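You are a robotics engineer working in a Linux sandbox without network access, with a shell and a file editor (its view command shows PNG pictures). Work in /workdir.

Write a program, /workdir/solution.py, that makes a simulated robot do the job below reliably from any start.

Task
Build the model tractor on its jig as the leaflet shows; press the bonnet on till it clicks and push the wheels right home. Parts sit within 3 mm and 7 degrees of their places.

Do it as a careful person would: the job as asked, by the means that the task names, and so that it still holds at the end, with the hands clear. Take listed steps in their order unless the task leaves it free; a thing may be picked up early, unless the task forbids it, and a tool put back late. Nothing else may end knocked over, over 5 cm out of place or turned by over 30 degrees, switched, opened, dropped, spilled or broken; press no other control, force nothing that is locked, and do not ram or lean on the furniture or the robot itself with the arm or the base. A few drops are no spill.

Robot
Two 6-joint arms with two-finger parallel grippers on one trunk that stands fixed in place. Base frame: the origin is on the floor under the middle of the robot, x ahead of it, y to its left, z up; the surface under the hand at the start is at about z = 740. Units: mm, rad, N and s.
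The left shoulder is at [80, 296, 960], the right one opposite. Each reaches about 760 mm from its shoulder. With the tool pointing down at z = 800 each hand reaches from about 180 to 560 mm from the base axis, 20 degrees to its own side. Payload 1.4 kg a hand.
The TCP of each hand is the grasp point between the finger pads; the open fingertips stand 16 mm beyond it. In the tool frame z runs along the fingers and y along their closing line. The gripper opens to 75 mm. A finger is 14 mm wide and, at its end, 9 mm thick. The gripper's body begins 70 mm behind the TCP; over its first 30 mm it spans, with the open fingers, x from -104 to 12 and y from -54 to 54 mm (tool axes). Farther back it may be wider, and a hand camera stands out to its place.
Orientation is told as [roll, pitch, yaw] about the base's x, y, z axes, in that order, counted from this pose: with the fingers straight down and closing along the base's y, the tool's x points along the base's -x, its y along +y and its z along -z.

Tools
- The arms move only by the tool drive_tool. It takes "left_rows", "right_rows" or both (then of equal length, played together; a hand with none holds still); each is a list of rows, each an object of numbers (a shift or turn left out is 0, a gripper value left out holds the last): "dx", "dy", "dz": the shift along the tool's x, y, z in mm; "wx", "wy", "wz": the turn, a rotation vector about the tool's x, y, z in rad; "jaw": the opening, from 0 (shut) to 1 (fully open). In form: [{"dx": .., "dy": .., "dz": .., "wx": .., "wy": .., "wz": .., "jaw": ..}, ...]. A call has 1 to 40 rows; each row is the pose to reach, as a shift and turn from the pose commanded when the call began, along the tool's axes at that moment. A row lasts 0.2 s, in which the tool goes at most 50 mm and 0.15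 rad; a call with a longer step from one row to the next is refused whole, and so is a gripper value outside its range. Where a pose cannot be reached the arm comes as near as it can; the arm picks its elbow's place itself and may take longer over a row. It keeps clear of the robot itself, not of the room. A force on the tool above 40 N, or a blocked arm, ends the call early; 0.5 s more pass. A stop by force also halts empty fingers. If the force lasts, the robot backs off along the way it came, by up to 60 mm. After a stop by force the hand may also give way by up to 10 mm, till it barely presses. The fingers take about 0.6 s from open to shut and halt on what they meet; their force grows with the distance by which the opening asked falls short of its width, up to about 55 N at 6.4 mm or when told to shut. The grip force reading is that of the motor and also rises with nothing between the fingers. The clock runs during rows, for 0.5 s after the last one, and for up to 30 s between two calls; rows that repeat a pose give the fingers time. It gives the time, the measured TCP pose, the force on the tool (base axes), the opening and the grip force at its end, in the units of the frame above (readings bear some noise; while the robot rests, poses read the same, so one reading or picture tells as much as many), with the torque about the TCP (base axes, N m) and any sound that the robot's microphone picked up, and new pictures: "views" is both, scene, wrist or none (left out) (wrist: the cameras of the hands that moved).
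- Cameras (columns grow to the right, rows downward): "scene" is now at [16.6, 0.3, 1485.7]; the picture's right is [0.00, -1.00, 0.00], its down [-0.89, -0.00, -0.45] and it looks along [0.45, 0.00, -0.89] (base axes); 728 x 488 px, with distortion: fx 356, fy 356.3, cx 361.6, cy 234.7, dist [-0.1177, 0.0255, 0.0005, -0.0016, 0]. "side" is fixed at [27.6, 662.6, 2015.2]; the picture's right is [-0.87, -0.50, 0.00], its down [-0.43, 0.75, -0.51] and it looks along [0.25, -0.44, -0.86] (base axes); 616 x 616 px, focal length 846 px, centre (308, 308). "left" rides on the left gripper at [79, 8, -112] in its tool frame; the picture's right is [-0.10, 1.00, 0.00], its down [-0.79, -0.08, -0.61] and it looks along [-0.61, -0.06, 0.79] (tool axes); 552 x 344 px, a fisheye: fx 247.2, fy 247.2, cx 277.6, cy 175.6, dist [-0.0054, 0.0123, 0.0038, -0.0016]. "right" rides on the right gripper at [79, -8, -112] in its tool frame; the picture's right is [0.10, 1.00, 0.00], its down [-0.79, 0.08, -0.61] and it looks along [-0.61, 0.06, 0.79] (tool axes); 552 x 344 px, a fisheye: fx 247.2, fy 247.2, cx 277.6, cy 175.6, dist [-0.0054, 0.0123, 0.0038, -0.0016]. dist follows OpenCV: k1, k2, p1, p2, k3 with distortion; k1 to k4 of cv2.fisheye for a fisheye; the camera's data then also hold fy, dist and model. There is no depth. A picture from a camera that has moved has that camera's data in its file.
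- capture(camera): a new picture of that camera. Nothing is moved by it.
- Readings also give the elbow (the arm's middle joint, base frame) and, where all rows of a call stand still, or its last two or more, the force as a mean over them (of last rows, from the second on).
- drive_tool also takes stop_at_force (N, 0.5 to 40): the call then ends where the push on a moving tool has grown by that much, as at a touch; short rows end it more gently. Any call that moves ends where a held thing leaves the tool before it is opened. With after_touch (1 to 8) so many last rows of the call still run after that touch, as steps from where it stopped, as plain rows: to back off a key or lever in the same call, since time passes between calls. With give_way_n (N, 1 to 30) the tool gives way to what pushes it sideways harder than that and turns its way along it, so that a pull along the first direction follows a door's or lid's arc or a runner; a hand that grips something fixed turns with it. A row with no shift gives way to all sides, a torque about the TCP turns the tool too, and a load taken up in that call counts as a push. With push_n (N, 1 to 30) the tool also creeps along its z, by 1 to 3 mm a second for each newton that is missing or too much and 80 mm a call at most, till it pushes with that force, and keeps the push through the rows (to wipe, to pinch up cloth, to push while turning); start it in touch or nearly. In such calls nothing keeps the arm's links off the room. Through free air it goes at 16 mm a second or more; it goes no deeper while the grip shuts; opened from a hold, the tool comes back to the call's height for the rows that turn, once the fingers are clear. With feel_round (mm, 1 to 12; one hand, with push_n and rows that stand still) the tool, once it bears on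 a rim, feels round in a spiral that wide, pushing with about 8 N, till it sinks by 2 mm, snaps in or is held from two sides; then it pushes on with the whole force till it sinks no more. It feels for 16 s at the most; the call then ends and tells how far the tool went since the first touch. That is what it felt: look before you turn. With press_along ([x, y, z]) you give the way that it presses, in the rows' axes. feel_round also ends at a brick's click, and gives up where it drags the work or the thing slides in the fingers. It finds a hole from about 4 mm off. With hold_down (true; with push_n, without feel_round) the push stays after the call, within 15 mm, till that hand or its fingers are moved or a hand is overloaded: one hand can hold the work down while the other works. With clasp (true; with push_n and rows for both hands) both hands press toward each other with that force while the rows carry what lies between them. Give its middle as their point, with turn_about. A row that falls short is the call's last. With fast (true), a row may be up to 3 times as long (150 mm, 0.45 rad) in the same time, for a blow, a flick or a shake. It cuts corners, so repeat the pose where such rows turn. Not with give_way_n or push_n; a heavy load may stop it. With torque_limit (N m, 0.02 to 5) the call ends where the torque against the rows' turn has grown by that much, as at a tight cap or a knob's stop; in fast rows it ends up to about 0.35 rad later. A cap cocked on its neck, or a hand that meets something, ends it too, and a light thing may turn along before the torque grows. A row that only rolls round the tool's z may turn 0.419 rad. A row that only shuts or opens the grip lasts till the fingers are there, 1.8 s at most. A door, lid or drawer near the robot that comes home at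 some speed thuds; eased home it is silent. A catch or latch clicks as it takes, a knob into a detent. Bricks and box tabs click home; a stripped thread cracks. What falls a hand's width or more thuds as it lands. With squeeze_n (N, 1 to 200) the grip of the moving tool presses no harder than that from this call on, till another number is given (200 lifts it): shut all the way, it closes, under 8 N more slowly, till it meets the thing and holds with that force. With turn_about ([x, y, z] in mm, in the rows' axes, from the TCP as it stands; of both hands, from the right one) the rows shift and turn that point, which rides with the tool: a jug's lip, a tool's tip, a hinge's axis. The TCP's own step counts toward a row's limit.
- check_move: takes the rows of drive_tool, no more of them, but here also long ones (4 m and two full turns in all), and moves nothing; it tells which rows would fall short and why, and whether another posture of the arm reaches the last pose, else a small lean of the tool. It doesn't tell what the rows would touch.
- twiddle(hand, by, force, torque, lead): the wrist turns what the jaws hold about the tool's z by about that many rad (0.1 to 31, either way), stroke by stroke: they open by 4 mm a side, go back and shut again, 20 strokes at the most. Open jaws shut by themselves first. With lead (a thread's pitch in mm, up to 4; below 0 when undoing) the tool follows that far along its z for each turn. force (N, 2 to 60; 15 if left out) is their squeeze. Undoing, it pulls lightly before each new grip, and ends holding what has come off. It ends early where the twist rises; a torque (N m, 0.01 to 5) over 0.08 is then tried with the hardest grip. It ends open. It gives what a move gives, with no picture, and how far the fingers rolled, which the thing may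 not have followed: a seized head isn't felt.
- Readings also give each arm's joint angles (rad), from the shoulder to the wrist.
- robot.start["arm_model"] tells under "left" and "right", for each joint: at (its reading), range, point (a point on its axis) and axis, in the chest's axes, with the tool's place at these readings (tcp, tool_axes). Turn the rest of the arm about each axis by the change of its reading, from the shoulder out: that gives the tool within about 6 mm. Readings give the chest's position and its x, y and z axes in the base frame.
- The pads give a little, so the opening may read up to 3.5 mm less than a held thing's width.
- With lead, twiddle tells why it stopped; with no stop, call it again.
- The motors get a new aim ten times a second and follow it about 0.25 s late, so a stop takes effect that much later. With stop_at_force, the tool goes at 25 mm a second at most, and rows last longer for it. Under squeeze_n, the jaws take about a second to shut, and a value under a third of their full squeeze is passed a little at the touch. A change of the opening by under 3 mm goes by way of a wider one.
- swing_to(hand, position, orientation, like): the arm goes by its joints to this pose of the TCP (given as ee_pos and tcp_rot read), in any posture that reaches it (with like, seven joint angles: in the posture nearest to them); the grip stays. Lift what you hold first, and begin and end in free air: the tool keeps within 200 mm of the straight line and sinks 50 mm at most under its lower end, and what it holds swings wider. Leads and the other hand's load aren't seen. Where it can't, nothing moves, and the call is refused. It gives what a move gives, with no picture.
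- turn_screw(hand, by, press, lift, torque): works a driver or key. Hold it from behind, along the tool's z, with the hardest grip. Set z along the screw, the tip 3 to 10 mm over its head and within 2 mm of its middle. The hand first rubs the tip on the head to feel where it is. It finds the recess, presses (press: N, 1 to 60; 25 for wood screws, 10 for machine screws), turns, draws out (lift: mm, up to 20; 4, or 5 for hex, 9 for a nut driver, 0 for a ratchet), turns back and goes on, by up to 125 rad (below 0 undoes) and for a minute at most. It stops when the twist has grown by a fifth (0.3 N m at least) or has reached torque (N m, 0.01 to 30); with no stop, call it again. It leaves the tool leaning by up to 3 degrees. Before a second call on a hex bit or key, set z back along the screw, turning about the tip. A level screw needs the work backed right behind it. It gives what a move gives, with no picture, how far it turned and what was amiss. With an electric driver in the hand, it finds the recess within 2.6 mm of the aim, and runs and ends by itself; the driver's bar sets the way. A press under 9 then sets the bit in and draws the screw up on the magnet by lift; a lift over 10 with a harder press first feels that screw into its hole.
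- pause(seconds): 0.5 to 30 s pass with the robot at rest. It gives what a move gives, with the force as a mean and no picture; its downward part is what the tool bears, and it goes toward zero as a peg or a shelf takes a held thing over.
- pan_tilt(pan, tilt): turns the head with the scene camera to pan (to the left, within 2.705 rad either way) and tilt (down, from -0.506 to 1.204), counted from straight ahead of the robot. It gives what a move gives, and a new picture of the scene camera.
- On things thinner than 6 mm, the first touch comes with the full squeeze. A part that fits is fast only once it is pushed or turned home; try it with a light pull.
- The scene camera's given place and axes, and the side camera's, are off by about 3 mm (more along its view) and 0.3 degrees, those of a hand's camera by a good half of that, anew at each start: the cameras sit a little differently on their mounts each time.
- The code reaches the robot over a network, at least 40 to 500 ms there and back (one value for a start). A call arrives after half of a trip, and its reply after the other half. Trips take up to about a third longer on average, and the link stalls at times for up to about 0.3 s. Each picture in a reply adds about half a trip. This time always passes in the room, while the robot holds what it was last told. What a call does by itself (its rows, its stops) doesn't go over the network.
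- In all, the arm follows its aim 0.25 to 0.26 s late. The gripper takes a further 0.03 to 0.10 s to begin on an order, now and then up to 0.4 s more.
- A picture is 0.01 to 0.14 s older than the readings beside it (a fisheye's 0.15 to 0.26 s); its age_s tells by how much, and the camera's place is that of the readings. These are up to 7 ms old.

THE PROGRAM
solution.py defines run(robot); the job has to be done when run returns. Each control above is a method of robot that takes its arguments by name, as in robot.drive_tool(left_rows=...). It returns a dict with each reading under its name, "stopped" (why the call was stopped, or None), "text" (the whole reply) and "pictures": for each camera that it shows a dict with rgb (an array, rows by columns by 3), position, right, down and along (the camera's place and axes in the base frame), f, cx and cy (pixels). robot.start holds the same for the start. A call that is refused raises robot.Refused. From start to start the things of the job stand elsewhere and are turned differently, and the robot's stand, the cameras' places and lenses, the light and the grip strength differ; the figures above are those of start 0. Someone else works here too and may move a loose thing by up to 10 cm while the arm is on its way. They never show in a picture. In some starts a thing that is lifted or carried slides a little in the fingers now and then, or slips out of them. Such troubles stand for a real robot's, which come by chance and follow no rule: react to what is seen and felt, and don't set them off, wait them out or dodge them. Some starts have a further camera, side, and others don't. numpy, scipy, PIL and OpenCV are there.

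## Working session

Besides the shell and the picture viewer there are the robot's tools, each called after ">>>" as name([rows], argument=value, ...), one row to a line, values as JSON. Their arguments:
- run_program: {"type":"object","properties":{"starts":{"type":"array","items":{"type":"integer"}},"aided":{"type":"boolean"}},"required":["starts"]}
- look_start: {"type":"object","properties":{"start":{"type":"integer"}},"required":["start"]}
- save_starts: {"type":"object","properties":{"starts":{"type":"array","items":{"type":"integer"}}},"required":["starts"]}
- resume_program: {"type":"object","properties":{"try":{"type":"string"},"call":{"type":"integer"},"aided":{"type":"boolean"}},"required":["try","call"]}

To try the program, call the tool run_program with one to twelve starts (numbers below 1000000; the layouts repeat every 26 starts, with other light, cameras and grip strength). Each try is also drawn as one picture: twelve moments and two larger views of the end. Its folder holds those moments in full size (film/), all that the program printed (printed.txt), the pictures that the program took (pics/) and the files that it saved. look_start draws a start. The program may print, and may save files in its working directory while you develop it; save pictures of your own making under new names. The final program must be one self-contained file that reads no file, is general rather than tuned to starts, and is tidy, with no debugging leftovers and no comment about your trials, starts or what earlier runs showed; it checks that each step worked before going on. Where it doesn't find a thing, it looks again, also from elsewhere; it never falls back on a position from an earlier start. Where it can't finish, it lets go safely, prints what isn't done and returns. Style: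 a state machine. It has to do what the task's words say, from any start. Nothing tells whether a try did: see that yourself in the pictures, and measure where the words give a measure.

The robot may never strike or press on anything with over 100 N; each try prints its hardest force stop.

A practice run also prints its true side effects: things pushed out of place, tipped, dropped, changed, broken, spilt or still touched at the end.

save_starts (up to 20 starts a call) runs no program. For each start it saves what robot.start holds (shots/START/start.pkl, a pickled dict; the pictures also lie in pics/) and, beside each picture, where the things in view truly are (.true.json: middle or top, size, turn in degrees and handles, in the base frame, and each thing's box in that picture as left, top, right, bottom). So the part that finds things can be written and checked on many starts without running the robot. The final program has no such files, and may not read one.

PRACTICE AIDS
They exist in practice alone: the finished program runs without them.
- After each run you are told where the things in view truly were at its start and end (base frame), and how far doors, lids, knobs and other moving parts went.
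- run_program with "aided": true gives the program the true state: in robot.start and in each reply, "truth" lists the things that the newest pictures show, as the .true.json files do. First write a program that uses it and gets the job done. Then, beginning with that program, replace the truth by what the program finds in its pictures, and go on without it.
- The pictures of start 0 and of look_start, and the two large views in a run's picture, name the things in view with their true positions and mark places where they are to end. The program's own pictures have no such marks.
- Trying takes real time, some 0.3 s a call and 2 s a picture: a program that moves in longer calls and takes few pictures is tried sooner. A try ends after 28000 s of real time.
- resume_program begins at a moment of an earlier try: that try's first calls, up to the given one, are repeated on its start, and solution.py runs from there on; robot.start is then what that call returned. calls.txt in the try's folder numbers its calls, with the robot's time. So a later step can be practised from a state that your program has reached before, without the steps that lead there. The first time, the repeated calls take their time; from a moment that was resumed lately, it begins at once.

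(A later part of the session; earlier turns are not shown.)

```bash
cd /workdir && ls -la . src dev && wc -l src/*.py
```

```text
.:
total 88
drwxr-xr-x  9 agent agent  4096 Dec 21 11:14 .
drwxr-xr-x 22 root  root   4096 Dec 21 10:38 ..
drwxr-xr-x  2 agent agent  4096 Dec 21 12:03 dev
-rw-r--r--  1 agent agent  1059 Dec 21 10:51 mont.py
drwxr-xr-x  2 agent agent  4096 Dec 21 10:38 pics
drwxr-xr-x 17 agent agent  4096 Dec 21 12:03 runs
drwxr-xr-x 42 agent agent  4096 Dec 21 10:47 shots
-rw-r--r--  1 agent agent 43193 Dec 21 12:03 solution.py
drwxr-xr-x  2 agent agent  4096 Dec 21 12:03 src
drwxr-xr-x  3 agent agent  4096 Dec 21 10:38 start0
drwxr-xr-x  2 agent agent  4096 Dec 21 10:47 v

dev:
total 1492
drwxr-xr-x 2 agent agent    4096 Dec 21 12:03 .
drwxr-xr-x 9 agent agent    4096 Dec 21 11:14 ..
-rw-r--r-- 1 agent agent    1477 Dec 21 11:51 a0.py
-rw-r--r-- 1 agent agent    1184 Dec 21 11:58 chassisP.pkl
-rw-r--r-- 1 agent agent    2277 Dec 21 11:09 e1.py
-rw-r--r-- 1 agent agent    3194 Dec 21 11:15 e2.py
-rw-r--r-- 1 agent agent    3505 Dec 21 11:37 e3.py
-rw-r--r-- 1 agent agent    2789 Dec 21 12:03 e4.py
-rw-r--r-- 1 agent agent     726 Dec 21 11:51 g1.py
-rw-r--r-- 1 agent agent     940 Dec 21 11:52 g2.py
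-rw-r--r-- 1 agent agent    1332 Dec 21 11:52 g3.py
-rw-r--r-- 1 agent agent    1541 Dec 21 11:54 g4.py
-rw-r--r-- 1 agent agent  126495 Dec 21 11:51 grip.pkl
-rw-r--r-- 1 agent agent    4617 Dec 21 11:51 lib.py
-rw-r--r-- 1 agent agent    1450 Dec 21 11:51 loc.py
-rw-r--r-- 1 agent agent    2231 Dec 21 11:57 m_chassis.py
-rw-r--r-- 1 agent agent    5939 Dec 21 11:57 m_parts.py
-rw-r--r-- 1 agent agent    4437 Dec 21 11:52 mfit.py
-rw-r--r-- 1 agent agent     385 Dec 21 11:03 mk.py
-rw-r--r-- 1 agent agent   11777 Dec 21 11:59 partsP.pkl
-rw-r--r-- 1 agent agent 1249554 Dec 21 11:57 survey1.pkl
-rw-r--r-- 1 agent agent     558 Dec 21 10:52 t1.py
-rw-r--r-- 1 agent agent     491 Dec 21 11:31 t10.py
-rw-r--r-- 1 agent agent     757 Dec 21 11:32 t11.py
-rw-r--r-- 1 agent agent     782 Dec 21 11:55 t12.py
-rw-r--r-- 1 agent agent    2679 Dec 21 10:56 t2.py
-rw-r--r-- 1 agent agent     550 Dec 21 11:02 t3.py
-rw-r--r-- 1 agent agent     864 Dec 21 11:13 t4.py
-rw-r--r-- 1 agent agent     874 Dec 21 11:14 t5.py
-rw-r--r-- 1 agent agent    2050 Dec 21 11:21 t6.py
-rw-r--r-- 1 agent agent    2306 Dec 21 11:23 t7.py
-rw-r--r-- 1 agent agent    1326 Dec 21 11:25 t8.py
-rw-r--r-- 1 agent agent     622 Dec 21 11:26 t9.py

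src:
total 60
drwxr-xr-x 2 agent agent 4096 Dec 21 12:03 .
drwxr-xr-x 9 agent agent 4096 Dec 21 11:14 ..
-rw-r--r-- 1 agent agent  342 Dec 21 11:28 00_head.py
-rw-r--r-- 1 agent agent 4061 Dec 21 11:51 10_geometry.py
-rw-r--r-- 1 agent agent 4445 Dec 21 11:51 20_kinematics.py
-rw-r--r-- 1 agent agent 3766 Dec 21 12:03 25_calibration.py
-rw-r--r-- 1 agent agent 7684 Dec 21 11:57 30_mat.py
-rw-r--r-- 1 agent agent 8153 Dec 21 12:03 40_shape.py
-rw-r--r-- 1 agent agent 5840 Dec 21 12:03 45_models.py
-rw-r--r-- 1 agent agent 6097 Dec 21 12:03 60_arm.py
   12 src/00_head.py
  120 src/10_geometry.py
   92 src/20_kinematics.py
   65 src/25_calibration.py
  157 src/30_mat.py
  153 src/40_shape.py
   91 src/45_models.py
  127 src/60_arm.py
  817 total
```

```bash
cd /workdir && cat src/00_head.py src/10_geometry.py src/20_kinematics.py src/25_calibration.py src/60_arm.py
```

```text
"""Builds the model tractor on its jig, in the order of the leaflet."""
from functools import cached_property, lru_cache, reduce
from types import SimpleNamespace

import cv2
import numpy as np
from scipy import ndimage
from scipy.spatial import ConvexHull
from scipy.spatial.transform import Rotation

PIXEL_ORIGIN = -0.5
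FIELD_RANGE = 22.0
# ----------------------------------------------------------------------------------------------
# Poses (4 x 4 matrices, mm) and cameras
# ----------------------------------------------------------------------------------------------
EX, EY, EZ = np.eye(3)
TOOL_DOWN = np.diag([-1.0, 1.0, -1.0])
deg = np.radians


def unit(v):
    v = np.asarray(v, float)
    return v / (np.linalg.norm(v, axis=-1, keepdims=True) + 1e-12)


def size(v):
    return np.linalg.norm(v, axis=-1)


def flip(R):
    return np.swapaxes(R, -1, -2)


def turn(w):
    """Rotation matrices of rotation vectors."""
    w = np.array(w, float)
    return Rotation.from_rotvec(w.reshape(-1, 3)).as_matrix().reshape(w.shape + (3,))


def turn_of(R):
    return Rotation.from_matrix(R[..., :3, :3].reshape(-1, 3, 3)).as_rotvec().reshape(R.shape[:-2] + (3,))


def pose(p=(0, 0, 0), R=np.eye(3)):
    T = np.zeros(np.broadcast_shapes(np.shape(p)[:-1], np.shape(R)[:-2]) + (4, 4))
    T[..., :3, :3], T[..., :3, 3], T[..., 3, 3] = R, p, 1
    return T


def spin(axis, degrees, p=(0, 0, 0)):
    return pose(p, turn(unit(axis) * deg(degrees)[..., None]))


def inv(T):
    R = flip(T[..., :3, :3])
    return pose(-(R @ T[..., :3, 3:])[..., 0], R)


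def apply(T, pts):
    """Points carried by a pose; by a batch of poses, all the points by each."""
    pts = np.asarray(pts, float)
    return pts @ flip(T[..., :3, :3]) + (T[..., None, :3, 3] if pts.ndim > 1 and T.ndim > 2 else T[..., :3, 3])


def nudged(T, d):
    """T shifted by d[:3] and turned by d[3:] about its own origin, both in the outer axes."""
    return pose(T[..., :3, 3] + d[..., :3], turn(d[..., 3:]) @ T[..., :3, :3])


def shifted(T, d):
    return pose(T[..., :3, 3] + d, T[..., :3, :3])


def gap(A, B):
    """The nudge that takes A to B."""
    return np.concatenate([B[..., :3, 3] - A[..., :3, 3], turn_of(B[..., :3, :3] @ flip(A[..., :3, :3]))], -1)


def apart(A, B):
    """Distance (mm) and angle (degrees) between two poses."""
    d = gap(A, B)
    return size(d[..., :3]), np.degrees(size(d[..., 3:]))


def camera_pose(picture):
    axes = np.stack([picture[key] for key in ('right', 'down', 'along')], 1)
    return pose(picture['position'], turn(turn_of(axes)))


class Lens:
    """Maps between camera axes (right, down, along) and pixels."""

    def __init__(self, picture):
        self.f = np.array([picture['f'], picture.get('fy', picture['f'])], float)
        self.c = np.array([picture['cx'], picture['cy']], float) + PIXEL_ORIGIN
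        self.fisheye = picture.get('model') == 'fisheye'
        self.k = np.r_[np.asarray(picture.get('dist', []), float), np.zeros(5)][:5]
        self.height, self.width = picture['rgb'].shape[:2]

    def _bend(self, a):
        k, s = self.k, a * a
        return a * (1 + s * (k[0] + s * (k[1] + s * (k[2] + s * k[3]))))

    def _distort(self, xy):
        k, x, y = self.k, xy[..., 0], xy[..., 1]
        s = np.minimum(x * x + y * y, 3.0)
        g = 1 + s * (k[0] + s * (k[1] + s * k[4]))
        return np.stack([x * g + 2 * k[2] * x * y + k[3] * (s + 2 * x * x),
                         y * g + k[2] * (s + 2 * y * y) + 2 * k[3] * x * y], -1)

    def project(self, p):
        if self.fisheye:
            r = np.hypot(p[..., 0], p[..., 1]) + 1e-9
            a = np.arctan2(r, p[..., 2])
            bent = self._bend(np.minimum(a, 1.3)) + np.maximum(a - 1.3, 0)
            xy = p[..., :2] * (bent / r)[..., None]
        else:
            xy = self._distort(p[..., :2] / np.maximum(p[..., 2:], 1e-3))
        return xy * self.f + self.c

    def rays(self, uv):
        d = (np.asarray(uv, float) - self.c) / self.f
        if self.fisheye:
            r = np.hypot(d[..., 0], d[..., 1]) + 1e-12
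            a = r.copy()
            for _ in range(6):
                a += r - self._bend(a)
            return np.concatenate([d * (np.sin(a) / r)[..., None], np.cos(a)[..., None]], -1)
        xy = d.copy()
        for _ in range(15):
            xy += d - self._distort(xy)
        return unit(np.concatenate([xy, np.ones_like(xy[..., :1])], -1))
# ----------------------------------------------------------------------------------------------
# Kinematics of one arm (base frame)
# ----------------------------------------------------------------------------------------------
JOINTS = [0, 1, 3, 4, 5, 6]


def read_pose(reply, side):
    return pose(reply[side + '_ee_pos'], Rotation.from_euler('xyz', reply[side + '_tcp_rot']).as_matrix() @ TOOL_DOWN)


def cross_matrix(a):
    return np.array([[0, -a[2], a[1]], [a[2], 0, -a[0]], [-a[1], a[0], 0]])


def angle_about(axis, u, v):
    """The turn about the axis that takes u nearest to v."""
    return np.arctan2(np.cross(u, v) @ axis, (u * v).sum(-1) - (u @ axis) * (v @ axis))


def swung(axis, angle, v):
    c, s = np.cos(angle)[..., None], np.sin(angle)[..., None]
    return v * c + np.cross(axis, v) * s + axis * np.asarray(v @ axis)[..., None] * (1 - c)


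class Chain:
    """Forward and inverse kinematics; joint angles may come in batches."""

    def __init__(self, start, side):
        model = start['arm_model'][side]
        chest = pose(start['chest position'], np.array(start['chest axes'], float).T)
        self.at = np.array(model['at'])[JOINTS]
        self.lo, self.hi = np.array(model['range'])[JOINTS].T
        self.axes = unit(np.array(model['axis'])[JOINTS] @ chest[:3, :3].T)
        self.points = apply(chest, np.array(model['point'])[JOINTS])
        self.tool = chest @ pose(model['tcp'], Rotation.from_matrix(np.array(model['tool_axes']).T).as_matrix())
        self.K = [cross_matrix(a) for a in self.axes]

    def frames(self, q):
        """Tool poses, and the joints' axes and points."""
        q = np.asarray(q, float)
        R, p = np.broadcast_to(np.eye(3), q.shape[:-1] + (3, 3)), np.zeros(q.shape[:-1] + (3,))
        axes, points = [], []
        for i, K in enumerate(self.K):
            axes.append(R @ self.axes[i])
            points.append(R @ self.points[i] + p)
            a = (q[..., i] - self.at[i])[..., None, None]
            R = R @ (np.eye(3) + np.sin(a) * K + (1 - np.cos(a)) * (K @ K))
            p = points[-1] - R @ self.points[i]
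        T = np.zeros(q.shape[:-1] + (4, 4))
        T[..., :3, :3], T[..., :3, 3], T[..., 3, 3] = R @ self.tool[:3, :3], R @ self.tool[:3, 3] + p, 1
        return T, np.stack(axes, -2), np.stack(points, -2)

    def fk(self, q):
        return self.frames(q)[0]

    def fk_jacobian(self, q):
        T, axes, points = self.frames(q)
        J = np.concatenate([np.cross(axes, T[..., None, :3, 3] - points), axes], -1)
        return T, np.swapaxes(J, -1, -2)

    def polish(self, goal, q, rounds=4):
        """Newton steps toward one tool pose."""
        for _ in range(rounds):
            T, J = self.fk_jacobian(q)
            q = q + np.linalg.solve(J, gap(T, goal))
        return q

    def ik(self, T):
        """Joint angles for tool poses (elbow up), and each one's margin (rad) to the ends of its travel."""
        a, P = self.axes, self.points
        wrist = P[5] + a[5] * np.dot(P[4] - P[5], a[5])
        W = T[..., :3, :3] @ apply(inv(self.tool), wrist) + T[..., :3, 3]
        d0 = angle_about(a[0], wrist - P[0], W - P[0])
        W = P[0] + swung(a[0], -d0, W - P[0])
        roll = swung(a[0], -d0, T[..., :3, :3] @ (self.tool[:3, :3].T @ a[5]))
        side = swung(a[0], -d0, T[..., :3, :3] @ (self.tool[:3, :3].T @ a[4]))
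        lean = np.cross(a[4], a[5]) @ a[1]
        d4 = np.sign(lean) * (np.arcsin(np.clip(roll @ a[1], -1, 1)) - np.arcsin(a[5] @ a[1]))
        pitch = angle_about(a[1], swung(a[4], d4, a[5]), roll)
        d5 = angle_about(a[5], a[4], swung(a[4], -d4, swung(a[1], -pitch, side)))
        flat = np.eye(3) - np.outer(a[1], a[1])
        reach = (W - swung(a[1], pitch, wrist - P[3]) - P[1]) @ flat
        upper, fore = (P[2] - P[1]) @ flat, (P[3] - P[2]) @ flat
        cosine = ((reach ** 2).sum(-1) - upper @ upper - fore @ fore) / (2 * size(upper) * size(fore))
        bend = np.arccos(np.clip(cosine, -1, 1))
        d2 = bend - angle_about(a[1], upper, fore)
        d1 = angle_about(a[1], upper + swung(a[1], d2, fore), reach)
        q = self.at + np.stack([d0, d1, d2, pitch - d1 - d2, d4, d5], -1)
        middle = (self.lo + self.hi) / 2
        q = (q - middle + np.pi) % (2 * np.pi) - np.pi + middle
        margin = np.minimum(np.minimum(q - self.lo, self.hi - q).min(-1), 0.5 * (bend - 0.25))
        return q, np.minimum(margin, np.minimum(1 - cosine, 1 + cosine) * 20)
class Calibration:
    """Where a hand's camera truly is (board frame) at given joint readings; learns from located pictures."""

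    JOINT_SD = np.array([0.04, 0.01, 0.005, 0.0015, 0.01, 0.01, 0.01])
    RIGID_SD = np.repeat([6.0, 0.012, 2.0, 0.004, 1.5], [3, 3, 3, 3, 2])
    BACKLASH = np.array([3.0, 1.0, 1.0, 1.5, 2.0, 3.0]) * 1e-3
    NOISE = np.diag(np.repeat([0.4, 0.0016], 3) ** 2)

    def __init__(self, chain, mount, board):
        self.chain, self.mount, self.from_base = chain, mount, inv(board)
        self.terms = np.zeros(6 * len(self.JOINT_SD) + len(self.RIGID_SD))
        self.doubt = np.eye(len(self.terms))
        self.samples, self.rest = [], np.zeros(6)

    @property
    def backlash(self):
        learnt = self.terms[:-len(self.RIGID_SD)].reshape(6, -1)[:, 3] * self.JOINT_SD[3]
        return np.maximum(self.BACKLASH - learnt, 3e-4)

    def model(self, q, slack):
        """Camera poses, and their slopes for the joints and for the learnt terms."""
        T, axes, points = self.chain.frames(q)
        load = np.cross(axes, apply(T, (-40, 0, -110))[..., None, :] - points)[..., 2]
        for joint, end, weight in ((1, 2, 1.5), (1, 3, 1.0), (2, 3, 1.0)):
            load[..., joint] += weight * np.cross(axes[..., joint, :], points[..., end, :] - points[..., joint, :])[..., 2]
        basis = np.stack([np.ones_like(q), load / 100, np.tanh(load / 5), slack + 0 * q, q - self.chain.at,
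                          np.sin(q), np.cos(q)], -1) * self.JOINT_SD
        offsets = (basis * self.terms[:-len(self.RIGID_SD)].reshape(6, -1)).sum(-1) - self.BACKLASH * slack
        T, axes, points = self.chain.frames(q + offsets)
        R = self.from_base[:3, :3]
        cam, axes, points = self.from_base @ T @ self.mount, axes @ R.T, apply(self.from_base, points)
        eye = cam[..., None, :3, 3]
        J = flip(np.concatenate([np.cross(axes, eye - points), axes], -1))
        rigid = np.zeros(J.shape[:-1] + self.RIGID_SD.shape)
        rigid[..., :6] = np.eye(6)
        rigid[..., :3, 3:6] = flip(np.cross(np.eye(3), eye - points[..., :1, :]))
        rigid[..., :3, 6:9] = rigid[..., 3:, 9:12] = cam[..., :3, :3]
        rigid[..., :3, 12:] = flip(unit(np.diff(points[..., 1:4, :], axis=-2)))
        rigid *= self.RIGID_SD
        slopes = np.concatenate([(J[..., None] * basis[..., None, :, :]).reshape(J.shape[:-1] + (-1,)), rigid], -1)
        return nudged(cam, rigid @ self.terms[-len(self.RIGID_SD):]), J, slopes

    def camera(self, q, slack):
        """The model, put right near the posture of the last picture."""
        cam, J, _ = self.model(q, slack)
        if self.samples:
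            cam = nudged(cam, self.rest * np.exp(-8 * ((q - self.samples[-1][0]) ** 2).sum(-1, keepdims=True)))
        return cam, J

    def spread(self, q, slack):
        slopes = self.model(q, slack)[2]
        return slopes @ self.doubt @ slopes.T + self.NOISE

    def learn(self, q, slack, cam, information):
        weight = np.linalg.inv(self.NOISE + np.linalg.inv(information + 1e-6 * np.eye(6)))
        self.samples = self.samples[-119:] + [(q, slack, cam, weight)]
        qs, slacks, cams, weights = map(np.array, zip(*self.samples))
        for _ in range(3 if len(qs) < 6 else 1):
            guess, _, slopes = self.model(qs, slacks)
            miss = gap(guess, cams)
            odd = np.einsum('ni,nij,nj->n', miss, weights, miss) * (len(qs) > 12)
            pull = (weights @ slopes / np.sqrt(np.maximum(odd / 25, 1))[:, None, None]).reshape(-1, len(self.terms))
            self.doubt = np.linalg.inv(pull.T @ slopes.reshape(pull.shape) + np.eye(len(self.terms)))
            self.terms = self.terms + self.doubt @ (pull.T @ miss.ravel() - self.terms)
        self.rest = gap(self.model(q, slack)[0], cam)
# ----------------------------------------------------------------------------------------------
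# One arm. Its joints are soft and have friction and backlash, so a command has to lead the wanted
# angle by a lag that depends on the way that the joint goes. "Links" are angles past the backlash.
# ----------------------------------------------------------------------------------------------
FULL_OPENING = 75.0


class Arm:
    FRICTION = np.array([7.0, 22.0, 16.0, 16.0, 15.0, 15.0]) * 1e-3
    SAG = np.array([0.0, -3.0, -5.0, 1.0, 0.0, 0.0]) * 1e-3

    def __init__(self, start, side):
        self.side, self.sign = side, 1 if side == 'left' else -1
        self.chain = Chain(start, side)
        self.command = read_pose(start, side)
        self.mount = inv(self.command) @ camera_pose(start['pictures'][side])
        self.calibration = Calibration(self.chain, self.mount, pose())
        self.q = self.chain.ik(self.command)[0]
        self.slack, self.way = np.zeros(6), np.zeros(6)
        self.lags = {1: self.SAG + self.FRICTION, -1: self.SAG - self.FRICTION}
        self.opening = start[side + '_gripper_width']

    @property
    def links(self):
        return self.q - self.calibration.backlash * self.slack

    @property
    def lag(self):
        return self.chain.ik(self.command)[0] - self.q

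    @property
    def tool(self):
        return self.tool_at(self.links)

    def tool_at(self, links):
        return self.calibration.camera(links, 0)[0] @ inv(self.mount)

    def links_for(self, tools):
        """Link angles for true tool poses in the board frame, and their margins (rad)."""
        aim = inv(self.calibration.from_base) @ tools
        links, margin = self.chain.ik(aim)
        for _ in range(3):
            aim = self.chain.fk(links) @ inv(self.tool_at(links)) @ tools
            links, left = self.chain.ik(aim)
        return links, np.minimum(left, margin + 0.04)

    def read(self, reply, passed=()):
        """Takes in a reading; passed holds the angles that the motors went through on the way."""
        q = self.chain.ik(read_pose(reply, self.side))[0]
        self.opening = reply[self.side + '_gripper_width']
        if len(passed):
            for step in np.diff([self.q, *passed[:-1]], axis=0):
                self.slack = np.clip(self.slack + step / self.calibration.backlash, -1, 1)
            last = passed[-2] if len(passed) > 1 else self.q
            change = q - last
            surely = (self.way * (q - passed[-1]) > -0.006) & (self.way * (last - self.q) > 0.012)
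            self.slack = np.where(surely, self.way, np.clip(self.slack + change / self.calibration.backlash, -1, 1))
        self.q = q

    def commands(self, path, care=1.0):
        """Commanded poses that lead the joints along a path of link angles, and the motor angles on it."""
        links, q, lag, way = self.links, self.q, self.lag, np.zeros(6)
        motors, commands = [], []
        for goal in path:
            moves = np.abs(goal - links) > 3e-4
            way = np.where(moves, np.sign(goal - links), way)
            wanted = np.where(way > 0, self.lags[1], self.lags[-1])
            loaded = way * (wanted - lag) < 0.003
            lag = np.where(moves & ~loaded, lag + care * (wanted - lag), lag)
            q = np.where(moves, goal + self.calibration.backlash * way, q)
            links = np.where(moves, goal, links)
            motors.append(q)
            commands.append(q + lag)
        self.way = way
        return self.chain.fk(np.array(commands)), np.array(motors)

    def learn_lags(self, before):
        """After a free move: the lag of each joint that went on to its end."""
        for way in (1, -1):
            went = (self.way == way) & (way * (self.q - before) > 0.004)
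            change = np.where(went, np.clip(self.lag - self.lags[way], -0.004, 0.004), 0)
            self.lags[way] = self.lags[way] + 0.6 * change

    def correction(self, goal, point):
        """Link angles that bring a point riding with the tool nearest its goal with few joints turning back."""
        tool = self.tool
        eye, J = self.calibration.camera(self.links, 0)
        at = apply(tool, point)
        J = np.vstack([J[:3] + np.cross(J[3:].T, at - eye[:3, 3]).T, J[3:]])
        weight = np.array([1, 1, 1, 20, 20, 20])
        miss = weight * np.r_[apply(goal, point) - at, gap(tool, goal)[3:]]
        used = (np.arange(64)[:, None] >> np.arange(6)) & 1
        A = weight[:, None] * J * used[:, None]
        steps = np.linalg.solve(flip(A) @ A + 20 * np.eye(6), (miss @ A)[..., None])[..., 0]
        back = (steps * (self.lag - self.SAG) < 0.6 * np.abs(steps) * self.FRICTION) & (used > 0)
        risk = np.where(back, 0.002, 0.0003) * used * size((weight[:, None] * J).T)
        cost = size((A @ steps[..., None])[..., 0] - miss) ** 2 + (risk ** 2).sum(1)
        return self.links + steps[cost.argmin()]


def paced(arm, path, step):
    """Link angles for rows along a path, at most step mm (or a matching turn) each, slowing at the end."""
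    path = np.array([arm.links, *path])
    path = np.vstack([np.linspace(a, b, 1 + int(np.abs(a - b).max() / 0.05), endpoint=False)
                      for a, b in zip(path, path[1:])] + [path[-1]])
    tools = arm.chain.fk(path)
    distance, angle = apart(tools[:-1], tools[1:])
    effort = np.r_[0, np.cumsum(np.maximum(distance, 6 * angle) / step + 1e-9)]
    share = np.linspace(0, 1, int(1.3 * effort[-1]) + 3)[1:]
    share = 0.4 * share + 0.6 * share ** 2 * (3 - 2 * share)
    return np.stack([np.interp(share * effort[-1], effort, column) for column in path.T], 1)


def as_rows(start, poses):
    steps = inv(start) @ np.array(poses)
    return [dict(zip(('dx', 'dy', 'dz', 'wx', 'wy', 'wz'), map(float, row)))
            for row in np.hstack([steps[:, :3, 3], turn_of(steps)])]


def within_row_limits(start, poses):
    out = []
    for T in poses:
        d = gap(start, T)
        count = int(max(size(d[:3]) / 46, size(d[3:]) / 0.14)) + 1
        out += [nudged(start, d * (i + 1) / count) for i in range(count)]
        start = T
    return out
```

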